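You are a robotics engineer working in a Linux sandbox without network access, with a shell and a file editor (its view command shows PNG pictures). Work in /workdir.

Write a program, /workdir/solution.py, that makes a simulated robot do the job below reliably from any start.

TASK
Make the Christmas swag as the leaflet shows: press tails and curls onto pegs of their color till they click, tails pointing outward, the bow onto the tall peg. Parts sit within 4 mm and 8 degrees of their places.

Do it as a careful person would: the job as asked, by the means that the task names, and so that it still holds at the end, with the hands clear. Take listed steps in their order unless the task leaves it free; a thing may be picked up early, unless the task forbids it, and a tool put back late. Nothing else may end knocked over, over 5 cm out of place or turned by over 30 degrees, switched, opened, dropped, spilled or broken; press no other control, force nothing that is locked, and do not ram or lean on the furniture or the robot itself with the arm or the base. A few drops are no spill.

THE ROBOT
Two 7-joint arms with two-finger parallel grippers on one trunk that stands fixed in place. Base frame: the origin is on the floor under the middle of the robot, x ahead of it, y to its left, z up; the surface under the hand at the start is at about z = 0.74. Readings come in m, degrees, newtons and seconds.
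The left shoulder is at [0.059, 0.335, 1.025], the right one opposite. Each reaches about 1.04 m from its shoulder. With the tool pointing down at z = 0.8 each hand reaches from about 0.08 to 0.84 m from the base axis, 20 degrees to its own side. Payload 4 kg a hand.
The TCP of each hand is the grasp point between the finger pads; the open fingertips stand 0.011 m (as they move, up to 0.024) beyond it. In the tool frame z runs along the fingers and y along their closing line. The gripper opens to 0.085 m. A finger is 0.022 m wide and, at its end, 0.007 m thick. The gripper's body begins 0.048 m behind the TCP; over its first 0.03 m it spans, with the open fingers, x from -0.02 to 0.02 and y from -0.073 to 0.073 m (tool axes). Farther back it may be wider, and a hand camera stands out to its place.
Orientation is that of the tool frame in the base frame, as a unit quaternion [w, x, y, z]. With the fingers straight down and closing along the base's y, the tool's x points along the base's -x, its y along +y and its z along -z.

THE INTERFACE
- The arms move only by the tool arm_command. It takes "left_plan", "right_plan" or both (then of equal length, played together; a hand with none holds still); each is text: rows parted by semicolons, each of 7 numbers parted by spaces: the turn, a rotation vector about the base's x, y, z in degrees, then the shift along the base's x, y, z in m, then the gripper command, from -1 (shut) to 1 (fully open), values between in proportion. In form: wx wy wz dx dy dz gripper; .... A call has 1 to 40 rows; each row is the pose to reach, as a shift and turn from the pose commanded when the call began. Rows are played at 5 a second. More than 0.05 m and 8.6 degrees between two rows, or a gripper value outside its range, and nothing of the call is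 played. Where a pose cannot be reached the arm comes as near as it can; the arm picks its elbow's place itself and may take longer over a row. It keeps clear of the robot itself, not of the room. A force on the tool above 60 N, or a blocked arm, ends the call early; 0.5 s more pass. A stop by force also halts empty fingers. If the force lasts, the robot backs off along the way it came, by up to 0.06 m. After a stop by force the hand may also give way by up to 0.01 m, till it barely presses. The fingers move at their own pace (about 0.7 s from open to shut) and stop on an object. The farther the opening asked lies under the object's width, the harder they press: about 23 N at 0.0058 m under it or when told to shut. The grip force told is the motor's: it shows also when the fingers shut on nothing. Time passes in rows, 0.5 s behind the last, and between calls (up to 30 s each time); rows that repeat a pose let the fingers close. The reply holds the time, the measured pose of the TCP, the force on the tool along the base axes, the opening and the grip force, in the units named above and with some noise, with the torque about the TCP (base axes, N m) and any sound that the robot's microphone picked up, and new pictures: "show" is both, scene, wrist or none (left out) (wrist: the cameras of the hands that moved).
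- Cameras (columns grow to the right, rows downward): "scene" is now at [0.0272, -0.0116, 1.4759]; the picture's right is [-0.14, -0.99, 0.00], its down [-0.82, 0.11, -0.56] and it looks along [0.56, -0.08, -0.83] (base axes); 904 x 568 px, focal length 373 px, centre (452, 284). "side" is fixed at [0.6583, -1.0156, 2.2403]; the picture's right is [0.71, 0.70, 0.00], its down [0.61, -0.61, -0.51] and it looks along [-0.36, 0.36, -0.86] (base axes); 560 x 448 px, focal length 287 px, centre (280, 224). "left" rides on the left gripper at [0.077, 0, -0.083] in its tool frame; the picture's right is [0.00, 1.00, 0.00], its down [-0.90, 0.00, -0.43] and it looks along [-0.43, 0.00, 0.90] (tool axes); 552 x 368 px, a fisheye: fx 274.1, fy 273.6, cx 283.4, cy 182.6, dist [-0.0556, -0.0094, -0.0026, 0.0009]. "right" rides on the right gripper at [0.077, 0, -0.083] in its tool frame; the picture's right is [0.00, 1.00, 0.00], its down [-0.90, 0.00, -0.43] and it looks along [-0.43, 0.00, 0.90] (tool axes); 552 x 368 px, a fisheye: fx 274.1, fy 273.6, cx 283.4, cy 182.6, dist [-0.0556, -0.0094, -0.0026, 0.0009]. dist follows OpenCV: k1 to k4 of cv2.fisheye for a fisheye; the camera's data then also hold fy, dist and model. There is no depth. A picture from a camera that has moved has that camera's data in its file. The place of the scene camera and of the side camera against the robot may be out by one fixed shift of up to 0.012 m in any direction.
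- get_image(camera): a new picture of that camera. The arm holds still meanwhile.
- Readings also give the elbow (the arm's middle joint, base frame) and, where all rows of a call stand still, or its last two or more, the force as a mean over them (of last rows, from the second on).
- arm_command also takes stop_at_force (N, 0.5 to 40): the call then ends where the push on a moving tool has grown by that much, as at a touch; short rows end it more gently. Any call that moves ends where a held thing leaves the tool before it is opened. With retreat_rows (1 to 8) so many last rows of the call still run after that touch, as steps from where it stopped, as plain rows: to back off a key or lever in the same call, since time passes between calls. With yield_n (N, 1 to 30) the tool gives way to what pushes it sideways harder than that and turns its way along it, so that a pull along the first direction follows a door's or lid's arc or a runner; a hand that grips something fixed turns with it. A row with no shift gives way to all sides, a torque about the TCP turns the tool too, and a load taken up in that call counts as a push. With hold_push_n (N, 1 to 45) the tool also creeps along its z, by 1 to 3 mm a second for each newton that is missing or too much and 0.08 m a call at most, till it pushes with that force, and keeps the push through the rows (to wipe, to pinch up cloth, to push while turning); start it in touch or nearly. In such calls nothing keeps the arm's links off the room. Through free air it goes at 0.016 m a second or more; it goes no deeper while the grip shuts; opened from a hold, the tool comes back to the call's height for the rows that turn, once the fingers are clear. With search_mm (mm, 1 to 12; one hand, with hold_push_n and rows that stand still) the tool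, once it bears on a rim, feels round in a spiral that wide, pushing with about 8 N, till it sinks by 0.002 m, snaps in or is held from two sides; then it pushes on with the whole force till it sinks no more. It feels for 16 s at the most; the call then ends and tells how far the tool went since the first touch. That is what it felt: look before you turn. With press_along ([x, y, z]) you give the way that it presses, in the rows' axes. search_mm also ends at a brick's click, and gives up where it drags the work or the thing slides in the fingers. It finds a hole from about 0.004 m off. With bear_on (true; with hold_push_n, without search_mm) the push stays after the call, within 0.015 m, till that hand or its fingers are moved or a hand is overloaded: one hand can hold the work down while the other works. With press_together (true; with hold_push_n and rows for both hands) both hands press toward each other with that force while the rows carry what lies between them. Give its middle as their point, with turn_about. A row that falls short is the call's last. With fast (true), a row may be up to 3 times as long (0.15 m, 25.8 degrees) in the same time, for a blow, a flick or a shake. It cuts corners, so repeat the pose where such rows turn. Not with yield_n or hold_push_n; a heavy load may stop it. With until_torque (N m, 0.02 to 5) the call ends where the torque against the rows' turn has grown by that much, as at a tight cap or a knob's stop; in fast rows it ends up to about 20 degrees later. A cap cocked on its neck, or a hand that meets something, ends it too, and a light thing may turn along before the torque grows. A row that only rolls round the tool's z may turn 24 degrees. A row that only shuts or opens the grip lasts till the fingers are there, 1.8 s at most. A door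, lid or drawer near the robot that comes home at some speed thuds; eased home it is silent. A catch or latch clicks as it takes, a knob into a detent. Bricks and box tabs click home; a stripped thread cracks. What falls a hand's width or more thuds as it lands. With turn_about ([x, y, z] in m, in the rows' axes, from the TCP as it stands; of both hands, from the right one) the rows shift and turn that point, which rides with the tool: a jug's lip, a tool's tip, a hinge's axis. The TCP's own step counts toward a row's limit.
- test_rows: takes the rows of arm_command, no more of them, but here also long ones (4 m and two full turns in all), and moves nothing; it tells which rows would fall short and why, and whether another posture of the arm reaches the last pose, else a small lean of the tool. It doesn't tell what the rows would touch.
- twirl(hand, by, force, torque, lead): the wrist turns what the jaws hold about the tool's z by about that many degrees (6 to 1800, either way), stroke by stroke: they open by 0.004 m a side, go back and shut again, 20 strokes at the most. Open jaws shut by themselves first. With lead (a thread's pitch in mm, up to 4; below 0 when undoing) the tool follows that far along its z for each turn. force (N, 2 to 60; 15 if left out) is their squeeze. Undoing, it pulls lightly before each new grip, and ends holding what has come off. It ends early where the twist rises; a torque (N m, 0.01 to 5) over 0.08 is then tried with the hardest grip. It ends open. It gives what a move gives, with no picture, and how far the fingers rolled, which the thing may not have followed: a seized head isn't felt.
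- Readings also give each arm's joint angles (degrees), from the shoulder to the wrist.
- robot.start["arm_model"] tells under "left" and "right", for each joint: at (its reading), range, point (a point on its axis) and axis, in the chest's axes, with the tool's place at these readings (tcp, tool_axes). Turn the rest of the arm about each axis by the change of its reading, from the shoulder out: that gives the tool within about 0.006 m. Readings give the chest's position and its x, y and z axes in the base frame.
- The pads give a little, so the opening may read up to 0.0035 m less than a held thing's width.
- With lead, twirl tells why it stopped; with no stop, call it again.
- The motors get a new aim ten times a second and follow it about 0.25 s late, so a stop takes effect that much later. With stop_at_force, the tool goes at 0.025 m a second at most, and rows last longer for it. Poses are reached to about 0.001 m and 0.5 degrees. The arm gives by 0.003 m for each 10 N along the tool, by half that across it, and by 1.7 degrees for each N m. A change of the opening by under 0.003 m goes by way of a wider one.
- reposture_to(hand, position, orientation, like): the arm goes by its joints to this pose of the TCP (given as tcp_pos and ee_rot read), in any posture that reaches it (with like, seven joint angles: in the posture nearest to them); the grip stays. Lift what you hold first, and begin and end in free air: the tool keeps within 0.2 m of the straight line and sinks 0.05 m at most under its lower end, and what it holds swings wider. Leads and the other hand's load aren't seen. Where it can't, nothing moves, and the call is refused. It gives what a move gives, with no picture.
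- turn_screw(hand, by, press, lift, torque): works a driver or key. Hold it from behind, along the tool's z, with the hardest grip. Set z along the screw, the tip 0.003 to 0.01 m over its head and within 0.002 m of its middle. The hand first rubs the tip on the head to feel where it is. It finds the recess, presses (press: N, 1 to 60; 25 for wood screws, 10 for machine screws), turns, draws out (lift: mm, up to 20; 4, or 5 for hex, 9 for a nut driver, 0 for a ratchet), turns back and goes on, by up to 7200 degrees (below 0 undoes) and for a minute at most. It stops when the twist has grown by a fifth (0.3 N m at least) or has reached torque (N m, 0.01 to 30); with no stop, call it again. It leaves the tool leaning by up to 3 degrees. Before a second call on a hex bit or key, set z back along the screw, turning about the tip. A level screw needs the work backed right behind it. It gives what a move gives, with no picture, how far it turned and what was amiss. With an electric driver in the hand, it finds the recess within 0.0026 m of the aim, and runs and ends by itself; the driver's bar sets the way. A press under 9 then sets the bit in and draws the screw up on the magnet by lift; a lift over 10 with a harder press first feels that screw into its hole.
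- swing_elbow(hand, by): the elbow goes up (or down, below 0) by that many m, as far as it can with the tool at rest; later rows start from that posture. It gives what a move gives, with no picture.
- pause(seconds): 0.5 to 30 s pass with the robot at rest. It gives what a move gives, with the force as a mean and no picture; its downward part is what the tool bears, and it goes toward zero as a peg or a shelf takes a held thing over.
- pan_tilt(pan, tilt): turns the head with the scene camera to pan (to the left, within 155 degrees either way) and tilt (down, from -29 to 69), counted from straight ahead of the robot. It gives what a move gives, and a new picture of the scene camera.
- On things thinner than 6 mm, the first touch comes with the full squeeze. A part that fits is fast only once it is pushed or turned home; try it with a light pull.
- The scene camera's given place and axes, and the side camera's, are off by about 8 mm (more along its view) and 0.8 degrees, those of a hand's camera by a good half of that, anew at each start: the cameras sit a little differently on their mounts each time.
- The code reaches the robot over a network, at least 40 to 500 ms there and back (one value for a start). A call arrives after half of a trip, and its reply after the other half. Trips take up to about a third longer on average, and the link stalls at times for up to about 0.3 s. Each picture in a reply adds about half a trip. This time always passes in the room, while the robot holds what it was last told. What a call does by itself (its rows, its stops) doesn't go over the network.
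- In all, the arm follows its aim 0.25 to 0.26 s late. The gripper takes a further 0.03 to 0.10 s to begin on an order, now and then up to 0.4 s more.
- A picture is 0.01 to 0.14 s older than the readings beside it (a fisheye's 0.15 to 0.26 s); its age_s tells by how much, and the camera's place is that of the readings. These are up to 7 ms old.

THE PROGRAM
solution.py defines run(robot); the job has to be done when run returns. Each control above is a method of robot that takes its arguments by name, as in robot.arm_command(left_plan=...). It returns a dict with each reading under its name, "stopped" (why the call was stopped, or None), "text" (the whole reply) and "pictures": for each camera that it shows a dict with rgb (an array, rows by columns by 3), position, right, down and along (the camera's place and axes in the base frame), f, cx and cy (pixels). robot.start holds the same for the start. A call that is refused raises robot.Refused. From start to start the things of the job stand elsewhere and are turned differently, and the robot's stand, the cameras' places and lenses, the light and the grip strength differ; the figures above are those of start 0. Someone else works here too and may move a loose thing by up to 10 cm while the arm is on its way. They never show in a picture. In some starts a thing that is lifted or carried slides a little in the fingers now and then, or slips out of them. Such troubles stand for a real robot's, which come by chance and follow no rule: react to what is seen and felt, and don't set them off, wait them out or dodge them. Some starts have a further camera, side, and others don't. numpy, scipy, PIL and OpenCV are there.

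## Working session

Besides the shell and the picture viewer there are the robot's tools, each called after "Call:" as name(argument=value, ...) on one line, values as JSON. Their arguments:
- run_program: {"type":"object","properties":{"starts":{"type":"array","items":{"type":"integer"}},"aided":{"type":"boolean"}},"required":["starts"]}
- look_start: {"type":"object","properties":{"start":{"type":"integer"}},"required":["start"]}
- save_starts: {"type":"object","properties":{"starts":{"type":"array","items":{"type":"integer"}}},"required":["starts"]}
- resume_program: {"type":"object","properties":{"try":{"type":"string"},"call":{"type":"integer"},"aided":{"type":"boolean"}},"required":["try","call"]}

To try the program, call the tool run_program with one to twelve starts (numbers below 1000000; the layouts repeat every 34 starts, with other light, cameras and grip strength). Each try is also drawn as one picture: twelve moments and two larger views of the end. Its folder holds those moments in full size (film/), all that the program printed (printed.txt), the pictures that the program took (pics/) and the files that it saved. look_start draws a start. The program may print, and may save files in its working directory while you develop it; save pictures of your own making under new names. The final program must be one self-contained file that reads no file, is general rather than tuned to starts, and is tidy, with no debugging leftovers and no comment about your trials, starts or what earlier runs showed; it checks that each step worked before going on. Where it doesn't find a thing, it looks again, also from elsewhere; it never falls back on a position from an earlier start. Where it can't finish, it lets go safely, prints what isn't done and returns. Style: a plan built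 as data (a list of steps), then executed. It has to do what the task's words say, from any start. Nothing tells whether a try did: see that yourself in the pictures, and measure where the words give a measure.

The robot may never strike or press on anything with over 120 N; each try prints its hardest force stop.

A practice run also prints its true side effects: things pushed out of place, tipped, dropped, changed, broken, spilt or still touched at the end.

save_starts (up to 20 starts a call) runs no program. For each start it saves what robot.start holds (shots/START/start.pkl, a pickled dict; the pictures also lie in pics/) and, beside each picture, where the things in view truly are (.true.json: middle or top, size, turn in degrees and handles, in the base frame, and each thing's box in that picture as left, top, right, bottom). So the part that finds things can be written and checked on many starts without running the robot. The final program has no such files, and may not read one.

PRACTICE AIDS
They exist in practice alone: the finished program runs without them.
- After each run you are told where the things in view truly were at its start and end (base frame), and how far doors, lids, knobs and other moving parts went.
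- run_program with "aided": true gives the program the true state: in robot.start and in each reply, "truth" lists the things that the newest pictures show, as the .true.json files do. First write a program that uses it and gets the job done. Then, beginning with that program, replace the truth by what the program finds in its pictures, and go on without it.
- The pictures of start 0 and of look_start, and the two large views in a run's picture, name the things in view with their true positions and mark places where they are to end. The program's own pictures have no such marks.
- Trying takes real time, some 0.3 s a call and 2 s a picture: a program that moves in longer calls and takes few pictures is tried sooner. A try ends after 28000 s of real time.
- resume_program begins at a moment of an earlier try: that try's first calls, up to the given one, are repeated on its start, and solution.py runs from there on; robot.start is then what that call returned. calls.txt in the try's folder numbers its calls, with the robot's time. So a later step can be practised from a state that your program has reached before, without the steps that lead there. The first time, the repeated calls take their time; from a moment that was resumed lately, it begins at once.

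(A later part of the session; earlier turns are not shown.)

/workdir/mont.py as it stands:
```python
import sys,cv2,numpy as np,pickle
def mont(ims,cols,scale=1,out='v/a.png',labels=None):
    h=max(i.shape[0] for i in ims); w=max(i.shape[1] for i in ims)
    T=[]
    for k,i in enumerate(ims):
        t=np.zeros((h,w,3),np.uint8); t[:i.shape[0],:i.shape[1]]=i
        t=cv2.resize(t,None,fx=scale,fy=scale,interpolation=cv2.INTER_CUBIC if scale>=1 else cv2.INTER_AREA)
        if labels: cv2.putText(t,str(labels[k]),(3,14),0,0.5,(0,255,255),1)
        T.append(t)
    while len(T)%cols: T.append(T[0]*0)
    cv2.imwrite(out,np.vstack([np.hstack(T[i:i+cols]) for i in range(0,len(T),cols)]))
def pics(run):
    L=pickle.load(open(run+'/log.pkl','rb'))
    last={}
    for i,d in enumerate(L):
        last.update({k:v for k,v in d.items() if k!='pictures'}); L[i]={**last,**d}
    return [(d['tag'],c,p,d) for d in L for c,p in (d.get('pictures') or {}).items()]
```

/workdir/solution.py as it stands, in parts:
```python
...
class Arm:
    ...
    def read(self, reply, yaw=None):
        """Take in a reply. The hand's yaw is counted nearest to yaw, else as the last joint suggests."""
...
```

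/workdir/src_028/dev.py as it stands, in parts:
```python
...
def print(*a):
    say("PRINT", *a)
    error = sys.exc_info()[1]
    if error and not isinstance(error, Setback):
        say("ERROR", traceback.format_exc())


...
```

```bash
cd /workdir && python3 - <<'E'
import cv2
from mont import mont
ks=[219,222,227,233,235,240,249,251]
ims=[cv2.imread('runs/029_start215/pics/%d_left.png'%k) for k in ks]
f=cv2.imread('runs/029_start215/film/04_444s.png'); print(f.shape)
ims.append(cv2.resize(f,(552,346)))
mont(ims,3,1.1,labels=ks+['444s'])
E
sed -n 1,400p src/p3_arms.py
```

```text
(400, 640, 3)
# ---------------------------------------------------------------- the arms

DOWN = turn(y=180)
UPPER_ARM, FOREARM, WRIST, LINK_RADIUS = 0.421, 0.314, 0.31, 0.06
WIDEST = 0.085
PARKED_JOINTS = [0, 15, 0, 60, 0, 55, 0]


class Setback(Exception):
    """Something did not go as planned; the text says what."""


class Impasse(Setback):
    """A setback that another try will not mend."""


def poses_of(stances):
    """A stance is x, y, z, yaw, lean and roll. At zero angles the fingers point down."""
    stances = np.atleast_2d(stances)
    poses = np.tile(np.eye(4), (len(stances), 1, 1))
    poses[:, :3, :3] = Rotation.from_euler("ZYX", stances[:, 3:], degrees=True).as_matrix()
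    poses[:, :3, 3] = stances[:, :3]
    return poses @ DOWN


def stances_of(poses):
    poses = np.reshape(poses, (-1, 4, 4)) @ DOWN
    angles = (np.arctan2(poses[:, 1, 0], poses[:, 0, 0]), np.arcsin(np.clip(-poses[:, 2, 0], -1, 1)),
              np.arctan2(poses[:, 2, 1], poses[:, 2, 2]))
    return np.c_[poses[:, :3, 3], np.degrees(angles).T]


def line_through(stances, stride=0.04, swing=7.0):
    """Evenly spaced stances from the first one, which is left out, through all the others."""
    pieces = []
    for start, end in zip(stances, stances[1:]):
        count = max(np.linalg.norm((end - start)[:3]) / stride, np.linalg.norm((end - start)[3:]) / swing, 1)
        pieces.append(np.linspace(start, end, int(np.ceil(count)) + 1)[1:])
    return np.concatenate(pieces)


class Arm:
    """One arm: where it is, what it can reach and how it is moved."""

    def __init__(self, robot, name):
        self.robot, self.name = robot, name
        self.side = 1 if name == "left" else -1
        self.shoulder = np.add(robot.start["chest position"], robot.start["arm_model"][name]["point"][1])
        self.read(robot.start)
        self.camera = np.linalg.inv(self.tool) @ View(robot.start["pictures"][name]).given
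        self.mount = np.eye(4)
        self.asked, self.hold, self.clicked, self.popped = self.opening, None, False, False
        self.park = np.array([0.7, self.side * 0.38, 1.3, self.side * 180, 50, 0])
        self.spoilt, self.bias = np.empty((0, 6)), np.array([0.0006, 0, 0])

    def read(self, reply, yaw=None):
        """Take in a reply. The hand's yaw is counted nearest to yaw, else as the last joint suggests."""
        w, x, y, z = reply[self.name + "_ee_rot"]
        self.tool = shift(*reply[self.name + "_tcp_pos"])
        self.tool[:3, :3] = Rotation.from_quat([x, y, z, w]).as_matrix()
        self.opening, self.joints = reply[self.name + "_grip_width"], reply[self.name + "_joint angles"]
        self.elbow = np.array(reply[self.name + "_elbow"])
        self.aim, self.stance = self.tool, stances_of(self.tool)[0]
        if yaw is None:
            yaw = self.stance[3] + self.side * (180 - self.joints[6] - self.twists(self.stance)[0])
        self.stance[3] = yaw + wrapped(self.stance[3] - yaw)

    # What the arm can do.

    def wrists(self, stances):
        poses = poses_of(stances)
        return poses[:, :3, 3] - WRIST * poses[:, :3, 2] - self.shoulder

    def twists(self, stances):
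        """How far the hand is turned against the arm; 180 degrees is the middle of its range."""
        wrists = self.wrists(stances)
        return self.side * (np.atleast_2d(stances)[:, 3] - np.degrees(np.arctan2(wrists[:, 1], wrists[:, 0])))

    def in_range(self, stances):
        """The same stances with their yaw counted within the wrist's range."""
        stances = np.array(stances, float, ndmin=2)
        stances[:, 3] += self.side * 360 * np.ceil((5 - self.twists(stances)) / 360)
        return stances

    def elbows(self, stances, swivel):
        """The elbow from the shoulder, when it is swung outward from its highest place by swivel degrees."""
        wrists = self.wrists(stances)
        reach = np.linalg.norm(wrists, axis=1, keepdims=True)
        along = wrists / reach
        outward = unit(self.side * np.cross([0, 0, 1], along))
        near = (UPPER_ARM ** 2 - FOREARM ** 2 + reach ** 2) / (2 * reach)
        swivel = np.radians(swivel).reshape(-1, 1)
        across = self.side * np.cross(along, outward) * np.cos(swivel) + outward * np.sin(swivel)
        return along * near + across * np.sqrt(np.maximum(UPPER_ARM ** 2 - near ** 2, 0))

    def widest_elbows(self, stances):
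        """The arm swings its elbow outward as the hand twists toward the low end of its range."""
        return self.shoulder + self.elbows(stances, np.interp(self.twists(stances), [20, 240], [50, 5]))

    def strain(self, stances, wall):
        """A cost for each stance, infinite where the arm cannot take it or its elbow might meet the wall.

        The elbow has to stay ahead of the shoulder: an upper arm that passes the upright winds up the shoulder.
        Likewise a hand that stands in line with the forearm, or above that line, tends to wind up the wrist.
        """
        wrists, twists, lean = self.wrists(stances), self.twists(stances), np.atleast_2d(stances)[:, 4]
        reach = np.linalg.norm(wrists, axis=1)
        elbows = self.elbows(stances, 0)
        fingers = poses_of(stances)[:, :3, 2]
        bend = angle_between(wrists - elbows, fingers)
        droop = (np.cross(unit(wrists - elbows), fingers) * unit(np.cross([0, 0, 1], wrists))).sum(1)
        ahead = (elbows[:, :2] * unit(wrists[:, :2])).sum(1)
        across = np.linalg.norm((wrists + (0, 2 * self.shoulder[1], 0))[:, :2], axis=1)
        cost = (np.interp(twists, [0, 40, 100, 260, 320, 365], [6, 1, 0, 0, 0.5, 5])
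                + np.interp(reach, [0.25, 0.29, 0.7, 0.727], [1.5, 0, 0, 1])
                + np.interp(ahead, [0.05, 0.11], [1.5, 0])
                + np.interp(droop, [-0.6, 0, 0.35], [3, 2, 0])
                + np.interp(lean, [-60, -20, 0, 20, 60], [8, 1.2, 0, 0.6, 4]))
        possible = ((reach > 0.252) & (reach < 0.727) & (bend < 110) & (ahead > 0.05) & (across > 0.26)
                    & (abs(twists - 183) < 182) & (abs(lean) < 66)
                    & (self.widest_elbows(stances)[:, 1] < wall - LINK_RADIUS - 0.015))
        return np.where(possible, cost, np.inf)

    @property
    def wound_up(self):
        """Whether the joints have left the posture that all this reckons with."""
        return abs(self.joints[4]) > 95 or self.joints[1] < -5 or abs(self.joints[6]) > 165

    # Moving it.

    def play(self, stances, **options):
        """Play stances as the rows of one call. True if they ran to their end, False at a touch."""
        poses, gripper = poses_of(stances), min(2 * self.asked / WIDEST - 1, 1)
        turns = Rotation.from_matrix(poses[:, :3, :3] @ self.aim[:3, :3].T).as_rotvec(degrees=True)
        rows = np.c_[turns, poses[:, :3, 3] - self.aim[:3, 3], np.full(len(poses), gripper)]
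        plan = "; ".join(" ".join(f"{value:.5f}" for value in row) for row in rows)
        self.reply = self.robot.arm_command(**{self.name + "_plan": plan}, **options)
        self.read(self.reply, (stances[0][3] + stances[-1][3]) / 2)
        heard, stopped = str(self.reply.get("heard")), self.reply["stopped"]
        self.clicked |= "snap" in heard
        self.popped |= "pop" in heard
        if self.hold and ("left the tool" in str(stopped) or self.opening < 0.5 * self.hold.width):
            lost, self.hold = self.hold, None
            raise Setback(f"the {lost.name} slipped out of the fingers")
        if stopped and "as much as was asked" not in stopped:
            raise Setback(stopped)
        short = re.search(r"out of reach\D*(\d+)", self.reply["text"])
        if short and not stopped:
            self.aim = poses[min(int(short[1]), len(poses)) - 1]
            raise Setback(f"the {self.name} arm fell short")
        return not stopped

    def follow(self, stances):
        for first in range(0, len(stances), 12):
            self.play(stances[first:first + 12])
        return True

    def roam(self, stances, wary=False):
        """Follow a long way with an eye on the elbow. If wary, leave off and return False once the arm has wound up."""
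        for first in range(0, len(stances), 10):
            if wary and self.wound_up:
                return False
            if self.side > 0 and self.elbow[1] > self.widest_elbows(self.stance)[0, 1] + 0.02:
                self.raise_elbow()
            self.play(stances[first:first + 10])
        return True

    def straight(self, pose, stride=0.02, touch=None):
        """Go straight to a pose near by; with touch, only until the push has grown by that many N."""
        goal = stances_of(pose)[0]
        goal[3] = self.stance[3] + wrapped(goal[3] - self.stance[3])
        stances = line_through([self.stance, goal], stride)
        if touch is None:
            return self.follow(stances)
        return all(self.play(stances[first:first + 36], stop_at_force=touch) for first in range(0, len(stances), 36))

    def fingers(self, opening):
        self.asked = min(opening, WIDEST)
        self.play([self.stance] * 4)

    def weight(self):
        self.play([self.stance] * 8)
        return -self.reply[self.name + "_mean force"][2]

    def hidden(self):
        return [box_points(box, 0.01) for box in hand_boxes(self.opening)]

    def outlook(self):
        """The hand's camera in tool axes, with the hand and its load masked."""
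        view = View(self.robot.start["pictures"][self.name])
        view.pose = self.camera @ self.mount
        return view.without(self.hidden() + ([self.hold.bulk] if self.hold else []))

    def picture(self):
        self.play([self.stance] * 2, show="wrist")
        view = View(self.reply["pictures"][self.name])
        view.tool = view.given @ np.linalg.inv(self.camera)
        view.hidden = [carry(view.tool, points) for points in self.hidden()]
        return view

    def raise_elbow(self):
        with suppress(self.robot.Refused):
            self.read(self.robot.swing_elbow(hand=self.name, by=0.15), self.stance[3])

    def unwind(self):
        """Go by the joints to the easy posture in which the arm waits, high over its side of the table."""
        pose = poses_of(self.park)[0]
        x, y, z, w = Rotation.from_matrix(pose[:3, :3]).as_quat().tolist()
        for attempt, place in enumerate([(0.5, 0.25, 1.08), (0.5, 0.1, 1.1), (0.6, 0.3, 1.15)]):
            yaw = self.side * 180 if attempt else self.stance[3]
            with suppress(Setback):
                self.roam(line_through([self.stance, np.r_[np.multiply(place, (1, self.side, 1)), yaw, 0, 0]]))
            with suppress(self.robot.Refused):
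                return self.read(self.robot.reposture_to(hand=self.name, position=pose[:3, 3].tolist(),
                                                         orientation=[w, x, y, z], like=PARKED_JOINTS))
            self.raise_elbow()
        raise Setback(f"the {self.name} arm does not find its easy posture")
```

View /workdir/v/a.png

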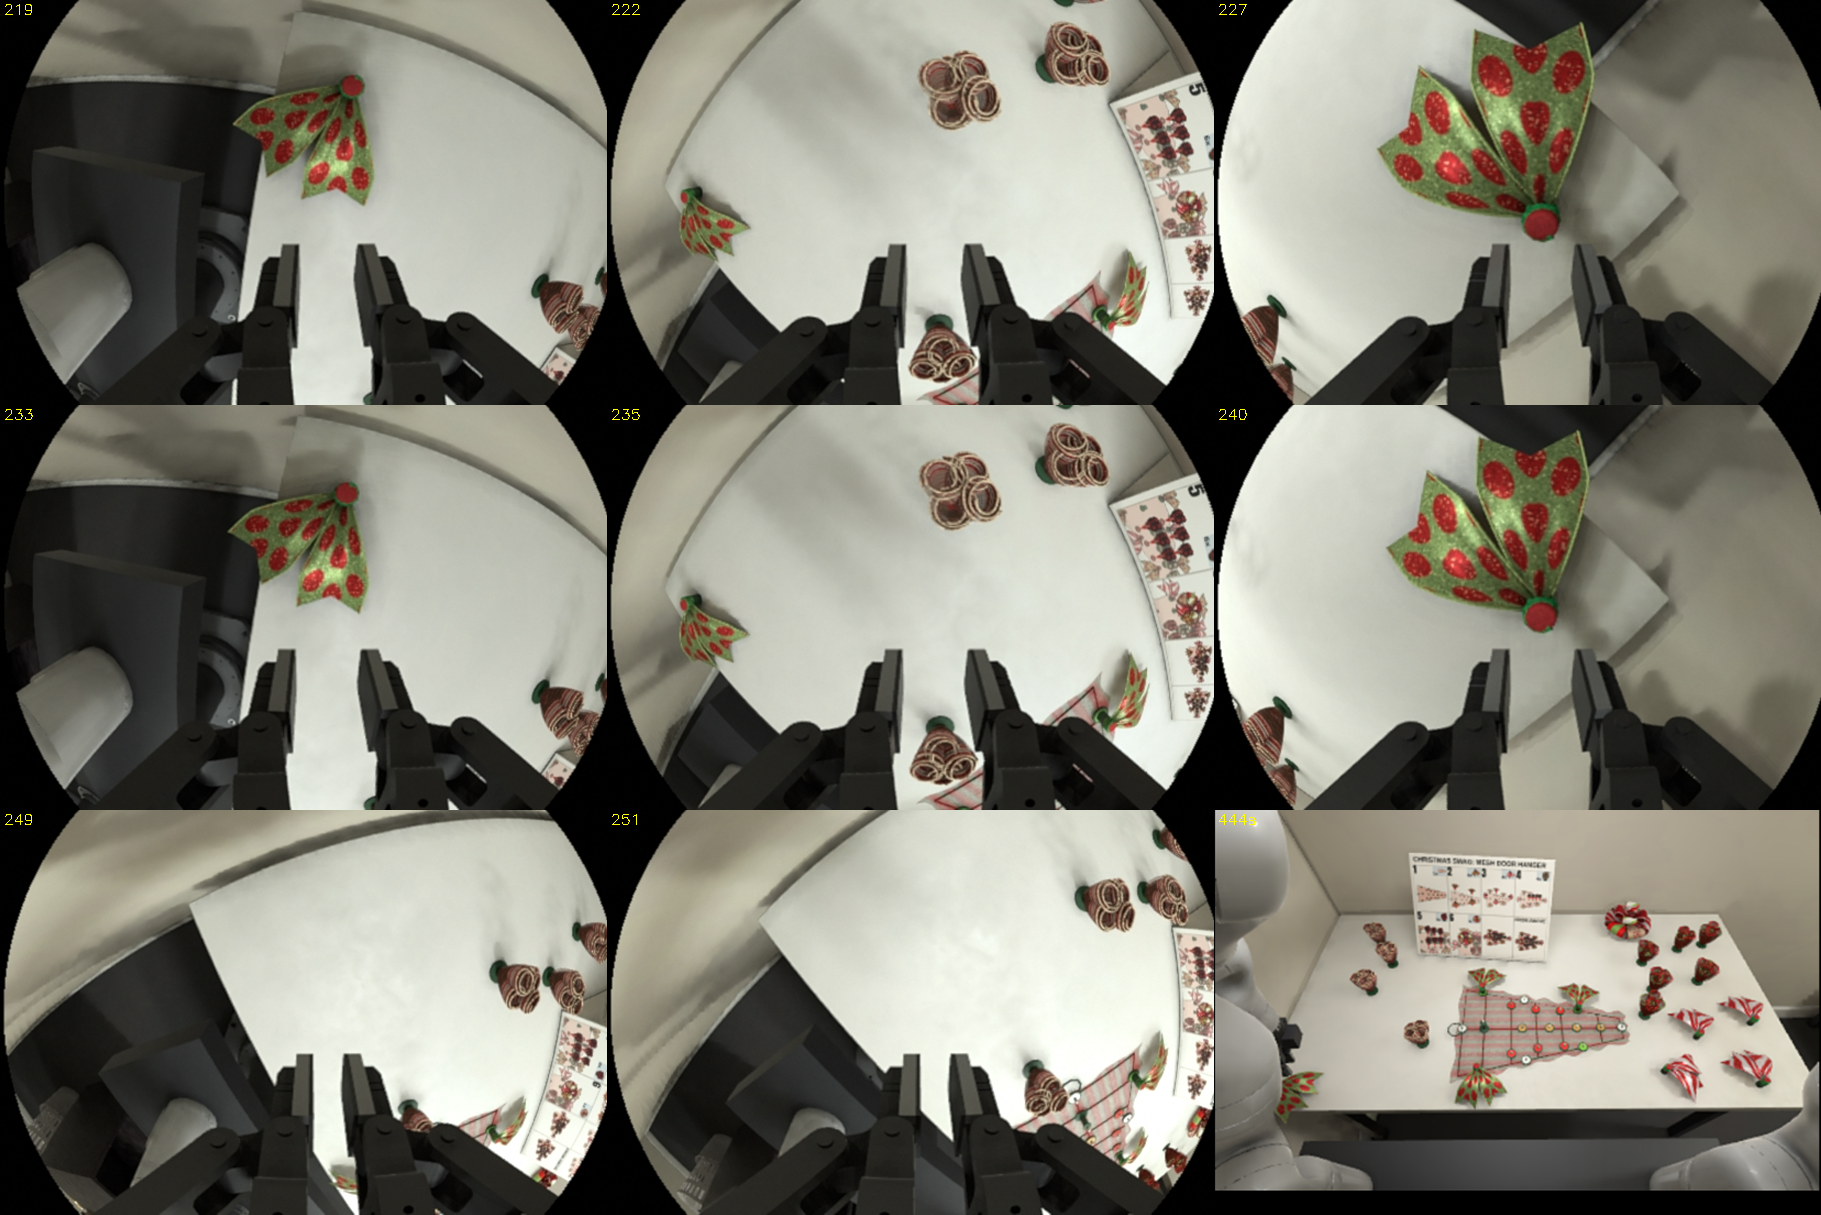

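```bash
cd /workdir && md5sum solution.py runs/029_start215/solution.py; ls runs | tail -3; python3 - <<'E'
import json,glob,os
fs=sorted(glob.glob('runs/029_start215/pics/*.json'),key=lambda f:int(os.path.basename(f).split('_')[0]))
for f in fs:
    k=int(os.path.basename(f).split('_')[0])
    if 215<=k<=250: print(os.path.basename(f),open(f).read()[:190])
E
sed -n 176,205p runs/029_start215/calls.txt | tr '\n' ';'; cat mkrs.py; cat src/dev.py
```

```text
ec1de1615e608aed62d3712765533203  solution.py
ec1de1615e608aed62d3712765533203  runs/029_start215/solution.py
029_start221
029_start222
029_start223
219_left.json {"position": [0.2725, 0.5227, 0.9888], "right": [0.9797, 0.2005, 0.0038], "down": [0.1949, -0.9566, 0.2163], "along": [0.0471, -0.2112, -0.9763], "f": 274.1, "cx": 283.4, "cy": 182.6, "fy": 
222_left.json {"position": [0.5361, 0.4092, 1.0398], "right": [0.744, -0.6681, -0.0019], "down": [-0.6526, -0.7273, 0.2123], "along": [-0.1432, -0.1568, -0.9772], "f": 274.1, "cx": 283.4, "cy": 182.6, "fy
227_left.json {"position": [0.2339, 0.5198, 0.8965], "right": [-0.629, 0.7774, 0.0006], "down": [0.7031, 0.5685, 0.427], "along": [0.3316, 0.269, -0.9043], "f": 274.1, "cx": 283.4, "cy": 182.6, "fy": 273.
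233_left.json {"position": [0.2708, 0.5223, 0.9885], "right": [0.9788, 0.2048, 0.0017], "down": [0.1995, -0.9554, 0.2175], "along": [0.0462, -0.2126, -0.9761], "f": 274.1, "cx": 283.4, "cy": 182.6, "fy": 
235_left.json {"position": [0.5333, 0.4073, 1.0401], "right": [0.7428, -0.6696, -0.0003], "down": [-0.654, -0.7255, 0.2144], "along": [-0.1438, -0.159, -0.9767], "f": 274.1, "cx": 283.4, "cy": 182.6, "fy"
240_left.json {"position": [0.2285, 0.516, 0.9087], "right": [-0.6326, 0.7745, -0.0002], "down": [0.6992, 0.5713, 0.4298], "along": [0.333, 0.2717, -0.9029], "f": 274.1, "cx": 283.4, "cy": 182.6, "fy": 27
249_left.json {"position": [0.3801, 0.5969, 1.0804], "right": [0.9412, -0.3378, -0.0015], "down": [-0.3043, -0.85, 0.4301], "along": [-0.1466, -0.4043, -0.9028], "f": 274.1, "cx": 283.4, "cy": 182.6, "fy"
176 433.6 s arm_command;177 435.3 s arm_command;178 438.7 s arm_command;179 441.7 s arm_command;180 442.8 s arm_command;181 444.1 s arm_command;182 449.7 s arm_command;183 451.0 s arm_command;184 454.8 s arm_command;185 457.7 s arm_command;186 460.0 s arm_command;187 461.7 s arm_command;188 463.0 s arm_command;189 465.5 s arm_command;190 467.2 s arm_command;191 470.6 s arm_command;192 473.3 s arm_command;193 474.6 s arm_command;194 480.0 s arm_command;195 481.3 s arm_command;196 485.1 s arm_command;197 488.0 s arm_command;198 490.3 s arm_command;199 491.8 s arm_command;200 493.2 s arm_command;201 495.9 s arm_command;202 497.8 s arm_command;203 499.7 s arm_command;204 501.4 s arm_command;205 504.5 s arm_command;# mkrs.py RUN_START:n ... -> ex/x18.py, an add-on that restores the job's state for resume_program
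from ti import *
import base64,zlib
out={}
for a in sys.argv[1:]:
    nm,n=a.split(':');n=int(n);run='runs/'+nm.replace('_','_start');L=load(run)
    k=min(k for k,e in L.items() if k>n and 'state' in e);sc=scene(run,L,k)
    st={x:y for x,y in L[0].items() if x!='truth'};st['pictures']={c:dict(json.load(open(run+'/pics/000_%s.json'%c)),rgb=np.zeros((368,552,3),np.uint8)) for c in ('left','right')}
    mounts={e['state']['arm']:e['state']['mount'] for j,e in L.items() if j<=k and 'state' in e}
    out[L[n]['clock']]=dict(start=st,mounts=mounts,table=sc.table,leaflet=sc.leaflet,frame=sc.frame,filled=[tuple(p) for p in sc.filled],loose=[(p.name,p.pose,p.slant,p.score) for p in sc.loose],bare=np.float16(sc.bare_frame),active=L[k]['state']['arm'])
    print(a,len(sc.filled),L[n]['clock'])
open('ex/x18.py','w').write('import base64, zlib\nSTATES = pickle.loads(zlib.decompress(base64.b64decode(%r)))\n'%base64.b64encode(zlib.compress(pickle.dumps(out)))+'''
_init, _plan = Job.__init__, plan_for


def init(job, robot):
    global LIMIT
    now = robot.start
    if now["clock"] < 5:
        LIMIT = 99
        return _init(job, robot)
    s = STATES[min(STATES, key=lambda c: abs(c - now["clock"]))]
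    robot.start = s["start"]
    _init(job, robot)
    job.scene = sc = Scene(s["table"], s["leaflet"], s["frame"], job.arms)
    sc.filled, sc.loose, sc.bare_frame = tuple(Peg(*p) for p in s["filled"]), [Part(*p) for p in s["loose"]], np.float64(s["bare"])
    for arm in job.arms:
        arm.read(now)
        arm.asked, arm.mount = arm.opening, s["mounts"][arm.name]
    job.active = min(job.arms, key=lambda arm: arm.tool[2, 3])
    LIMIT += len(sc.filled)


def plan_for(job):
    return _plan(job) if not job.scene else [step for step in _plan(job) if "press" in step.what and step.arguments[0] not in job.scene.filled or "clear" in step.what]


Job.__init__ = init
''')


# ================================================================ development add-on
import sys, pickle, time, traceback, inspect
LOG, TAGS, OUT = [], [], open("dev.txt", "w")
BEGAN, REAL = time.time(), 4800
LAST = {"clock": 0, "n": 0}


def say(*words):
    OUT.write("%6.1f #%d " % (LAST["clock"], LAST["n"]) + " ".join(str(w) for w in words) + "\n")
    OUT.flush()


class Stop(BaseException):
    pass


class Spy:
    def __init__(self, robot):
        self._r, self.start, self.Refused = robot, robot.start, robot.Refused
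        LOG.append({"n": 0, "tags": (), **{k: v for k, v in robot.start.items() if k != "pictures"}})

    def __getattr__(self, name):
        def call(**kw):
            t0 = time.time()
            try:
                reply = getattr(self._r, name)(**kw)
            except self._r.Refused as e:
                say("REFUSED", name, str(e)[:200], str(kw)[:200])
                LAST["refused"] = LAST.get("refused", 0) + 1
                if LAST["refused"] > 3:
                    raise Stop()
                raise
            LAST["n"] += 1
            if time.time() - BEGAN > REAL:
                raise Stop()
            LAST["clock"] = reply.get("clock", LAST["clock"])
            entry = {k: v for k, v in reply.items() if k != "pictures"}
            entry.update(real=time.time() - BEGAN, took=time.time() - t0, cpu=time.process_time(), n=LAST["n"], call=name, kw=kw, tags=tuple(TAGS),
                         cams={c: {k: v for k, v in p.items() if k != "rgb"} for c, p in (reply.get("pictures") or {}).items()})
            LOG.append(entry)
            if name in ("swing_elbow", "reposture_to"):
                say("  ", name, kw["hand"], LOG[-2][kw["hand"] + "_joint angles"], reply[kw["hand"] + "_joint angles"])
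            if reply.get("stopped") and "as much as" not in reply["stopped"] or "out of reach" in reply["text"] or reply.get("heard") not in (None, "snap"):
                say("!!", name, reply.get("stopped"), reply.get("heard"), [l for l in reply["text"].split("\n") if "reach" in l])
            return reply
        return call


def pose_text(T):
    return "(%.4f %.4f %.4f y%.1f t%.0f)" % (*T[:3, 3], heading(T), tilt(T))


def traced(cls, name, after=None):
    plain = getattr(cls, name)

    def wrapper(self, *a, **k):
        TAGS.append(name)
        try:
            result = plain(self, *a, **k)
        finally:
            TAGS.pop()
        if after:
            after(self, result, *a)
        return result
    setattr(cls, name, wrapper)


def after_picture(job, view, arm):
    s = job.scene
    LOG[-1]["state"] = dict(arm=arm.name, mount=arm.mount.copy(), tool=view.tool, table=s.table.copy(), frame=s.frame.copy(),
                            leaflet=s.leaflet.copy(), filled=[tuple(p) for p in s.filled], opening=arm.opening,
                            loose=[(p.name, p.pose.copy(), p.slant, p.score) for p in s.loose],
                            hold=arm.hold and (arm.hold.name, arm.hold.pose.copy(), arm.hold.width))


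def part_text(p):
    return "%s%s s%.2f" % (p.name[:3], pose_text(p.pose), p.score)


def after_choose(job, result, part, peg):
    t, direct = result
    if not t.arm:
        return say("  choose NONE", part_text(part))
    a, b = t.arm.in_range(stances_of(np.array([part.pose @ t.grip.pose, t.goal @ t.grip.pose])))
    say("  choose", t.arm.name[0], part_text(part), "c%.1f" % t.cost,
        "tw", t.arm.twists(np.array([a, b])).round(), "ln", a[4].round(), b[4].round(),
        "" if direct else "STAGE " + pose_text(t.goal))


def after_identify(job, result, arm, names, point):
    say("  identify", [n[:3] for n in names], np.round(point[:2], 3), result and part_text(result), "lv%.2f" % job.scene.level())


def after_check(job, result, arm, view, peg=None):
    if peg or result is False:
        say("  frame", result, pose_text(job.scene.frame), arm.hold and pose_text(LAST["grip"] @ arm.hold.pose))


def after_rescue(job, result, _):
    part, t = result
    if True:
        say("  RESCUE", part.name[:3], t.arm.name[0], "c%.1f" % t.cost, "w%.0f+%.0f" % (1000 * t.grip.width, 1000 * t.grip.spread), np.round(1000 * t.grip.pose[:3, 3]).astype(int), np.round(stances_of(t.grip.pose)[0, 3:]).astype(int))


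def after_pick(job, result, part, t):
    LAST.update(grip=t.grip.pose)
    say("  held w%.4f" % t.arm.opening, pose_text(t.grip.pose @ t.arm.hold.pose))


traced(Arm, 'weight', lambda arm, r: say('  weight', r))
for _n, _a in dict(picture=after_picture, choose=after_choose, identify=after_identify, check_frame=after_check, pick_up=after_pick,
                   calibrate=lambda j, r, arm: say("calibrated", arm.name, (arm.mount[:3, 3] * 1000).round(1), Rotation.from_matrix(arm.mount[:3, :3]).as_rotvec(degrees=True).round(2), pose_text(j.scene.frame)),
                   measure_table=lambda j, r: say("table", j.scene.table.ravel(), "leaflet", pose_text(j.scene.leaflet)),
                   find_scene=lambda j, r: say("scene", j.scene.table.ravel(), pose_text(j.scene.frame)),
                   take_stock=lambda j, r: say("stock", len(j.scene.loose), "short", dict(j.scene.shortage())),
                   seek_frame=lambda j, r: say("  sought", pose_text(j.scene.frame)),
                   press_on=lambda j, r, arm, peg, seat: say("  SNAP", len(j.scene.filled), "touches", sum("press_on" in e["tags"] and e["kw"].get("stop_at_force") == 6 for e in LOG[LAST.get("mark", 0):])),
                   examine=lambda j, r, *a: r or say("  gone"), rescue=after_rescue, still_free=lambda j, r, *a: r or say("  NOT FREE"), make_room=lambda j, r: say("room", j.scene.crowding(0.004), pose_text(j.scene.frame)),
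                   measure_leaflet=lambda j, r: say("leaflet", pose_text(j.scene.leaflet), "head", pose_text(j.head_error)),
                   set_down=lambda j, r, *a: say("  set down", part_text(j.scene.loose[-1])), sight_peg=None, look_at=None, park=None, rise=None,
                   regroup=None, push_home=None, let_go=None, search=None, travel=None, mount=None).items():
    traced(Job, _n, _a)

_carry_out = Job.carry_out


def carry_out(self, step):
    say("STEP", step.what)
    LAST["mark"] = len(LOG)
    LAST["job"] = self
    if len(self.scene.filled if self.scene else ()) >= LIMIT and "press" in step.what:
        raise Stop()
    return _carry_out(self, step)


Job.carry_out = carry_out
_setback = Setback.__init__


def setback(self, text):
    say("SETBACK", text)
    LAST["setbacks"] = LAST.get("setbacks", 0) + 1
    if LAST["setbacks"] > 24:
        raise Stop()
    _setback(self, text)


Setback.__init__ = setback
_run, _print = run, print


def print(*a):
    say("PRINT", *a)
    error = sys.exc_info()[1]
    if error and not isinstance(error, Setback):
        say("ERROR", traceback.format_exc())


def run(robot):
    began = time.time()
    try:
        _run(Spy(robot))
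    except Stop:
        say("STOPPED")
    except Exception:
        say("CRASH", traceback.format_exc())
        _print("CRASH", traceback.format_exc()[-400:])
    finally:
        pickle.dump(LOG, open("log.pkl", "wb"))
        text = open("dev.txt").read()
        _print("snaps", text.count("SNAP"), "setbacks", text.count("SETBACK"), "clock", LAST["clock"], "real", round(time.time() - began), "cpu", round(time.process_time()))
```

```bash
cd /workdir && md5sum solution.py runs/028_start200/solution.py runs/029_start223/solution.py; for r in runs/028_start* runs/029_start*; do echo "== $r"; sed 's/^press[^:]*: //' $r/printed.txt; done
```

```text
ec1de1615e608aed62d3712765533203  solution.py
ec1de1615e608aed62d3712765533203  runs/028_start200/solution.py
ec1de1615e608aed62d3712765533203  runs/029_start223/solution.py
== runs/028_start200
the fingers did not close on the jute curl as they should
19 parts are seen on their pegs, within 3.7 degrees.
The swag is finished.
== runs/028_start201
19 parts are seen on their pegs, within 3.0 degrees.
The swag is finished.
== runs/028_start202
the striped tail has been moved
the jute curl slipped out of the fingers
19 parts are seen on their pegs, within 3.5 degrees.
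The swag is finished.
== runs/028_start203
the striped tail has been moved
19 parts are seen on their pegs, within 4.1 degrees.
The swag is finished.
== runs/028_start204
19 parts are seen on their pegs, within 4.2 degrees.
The swag is finished.
== runs/028_start205
the dotted tail slipped out of the fingers
the striped tail slipped out of the fingers
the bow did not click
19 parts are seen on their pegs, within 4.1 degrees.
The swag is finished.
== runs/028_start206
19 parts are seen on their pegs, within 2.0 degrees.
The swag is finished.
== runs/028_start207
19 parts are seen on their pegs, within 2.7 degrees.
The swag is finished.
== runs/028_start208
19 parts are seen on their pegs, within 2.1 degrees.
The swag is finished.
== runs/028_start209
the dotted tail has been moved
the dotted tail slipped out of the fingers
19 parts are seen on their pegs, within 3.8 degrees.
The swag is finished.
== runs/028_start210
the striped tail slipped out of the fingers
19 parts are seen on their pegs, within 3.3 degrees.
The swag is finished.
== runs/028_start211
19 parts are seen on their pegs, within 2.1 degrees.
The swag is finished.
== runs/029_start212
19 parts are seen on their pegs, within 4.1 degrees.
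The swag is finished.
== runs/029_start213
19 parts are seen on their pegs, within 3.5 degrees.
The swag is finished.
== runs/029_start214
the dotted tail has been moved
19 parts are seen on their pegs, within 3.2 degrees.
The swag is finished.
== runs/029_start215
the fingers met something by the dotted tail
the fingers did not close on the dotted tail as they should
no dotted tail is to be found
the red curl slipped out of the fingers
the jute curl has been moved
stopped in row 7 (left hand): the arm was blocked (upper arm on something outside); the commanded pose is now the measured one
18 parts are seen on their pegs, within 3.6 degrees.
Not done: press a dotted tail onto the green peg at +0.105, -0.059 (no dotted tail is to be found)
The swag is not finished.
== runs/029_start216
19 parts are seen on their pegs, within 2.8 degrees.
The swag is finished.
== runs/029_start217
the red curl has been moved
19 parts are seen on their pegs, within 3.6 degrees.
The swag is finished.
== runs/029_start218
19 parts are seen on their pegs, within 2.3 degrees.
The swag is finished.
== runs/029_start219
19 parts are seen on their pegs, within 2.1 degrees.
The swag is finished.
== runs/029_start220
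19 parts are seen on their pegs, within 4.4 degrees.
The swag is finished.
== runs/029_start221
the dotted tail slipped out of the fingers
the striped tail did not click
19 parts are seen on their pegs, within 2.7 degrees.
The swag is finished.
== runs/029_start222
the dotted tail has been moved
19 parts are seen on their pegs, within 2.5 degrees.
The swag is finished.
== runs/029_start223
19 parts are seen on their pegs, within 1.8 degrees.
The swag is finished.
```

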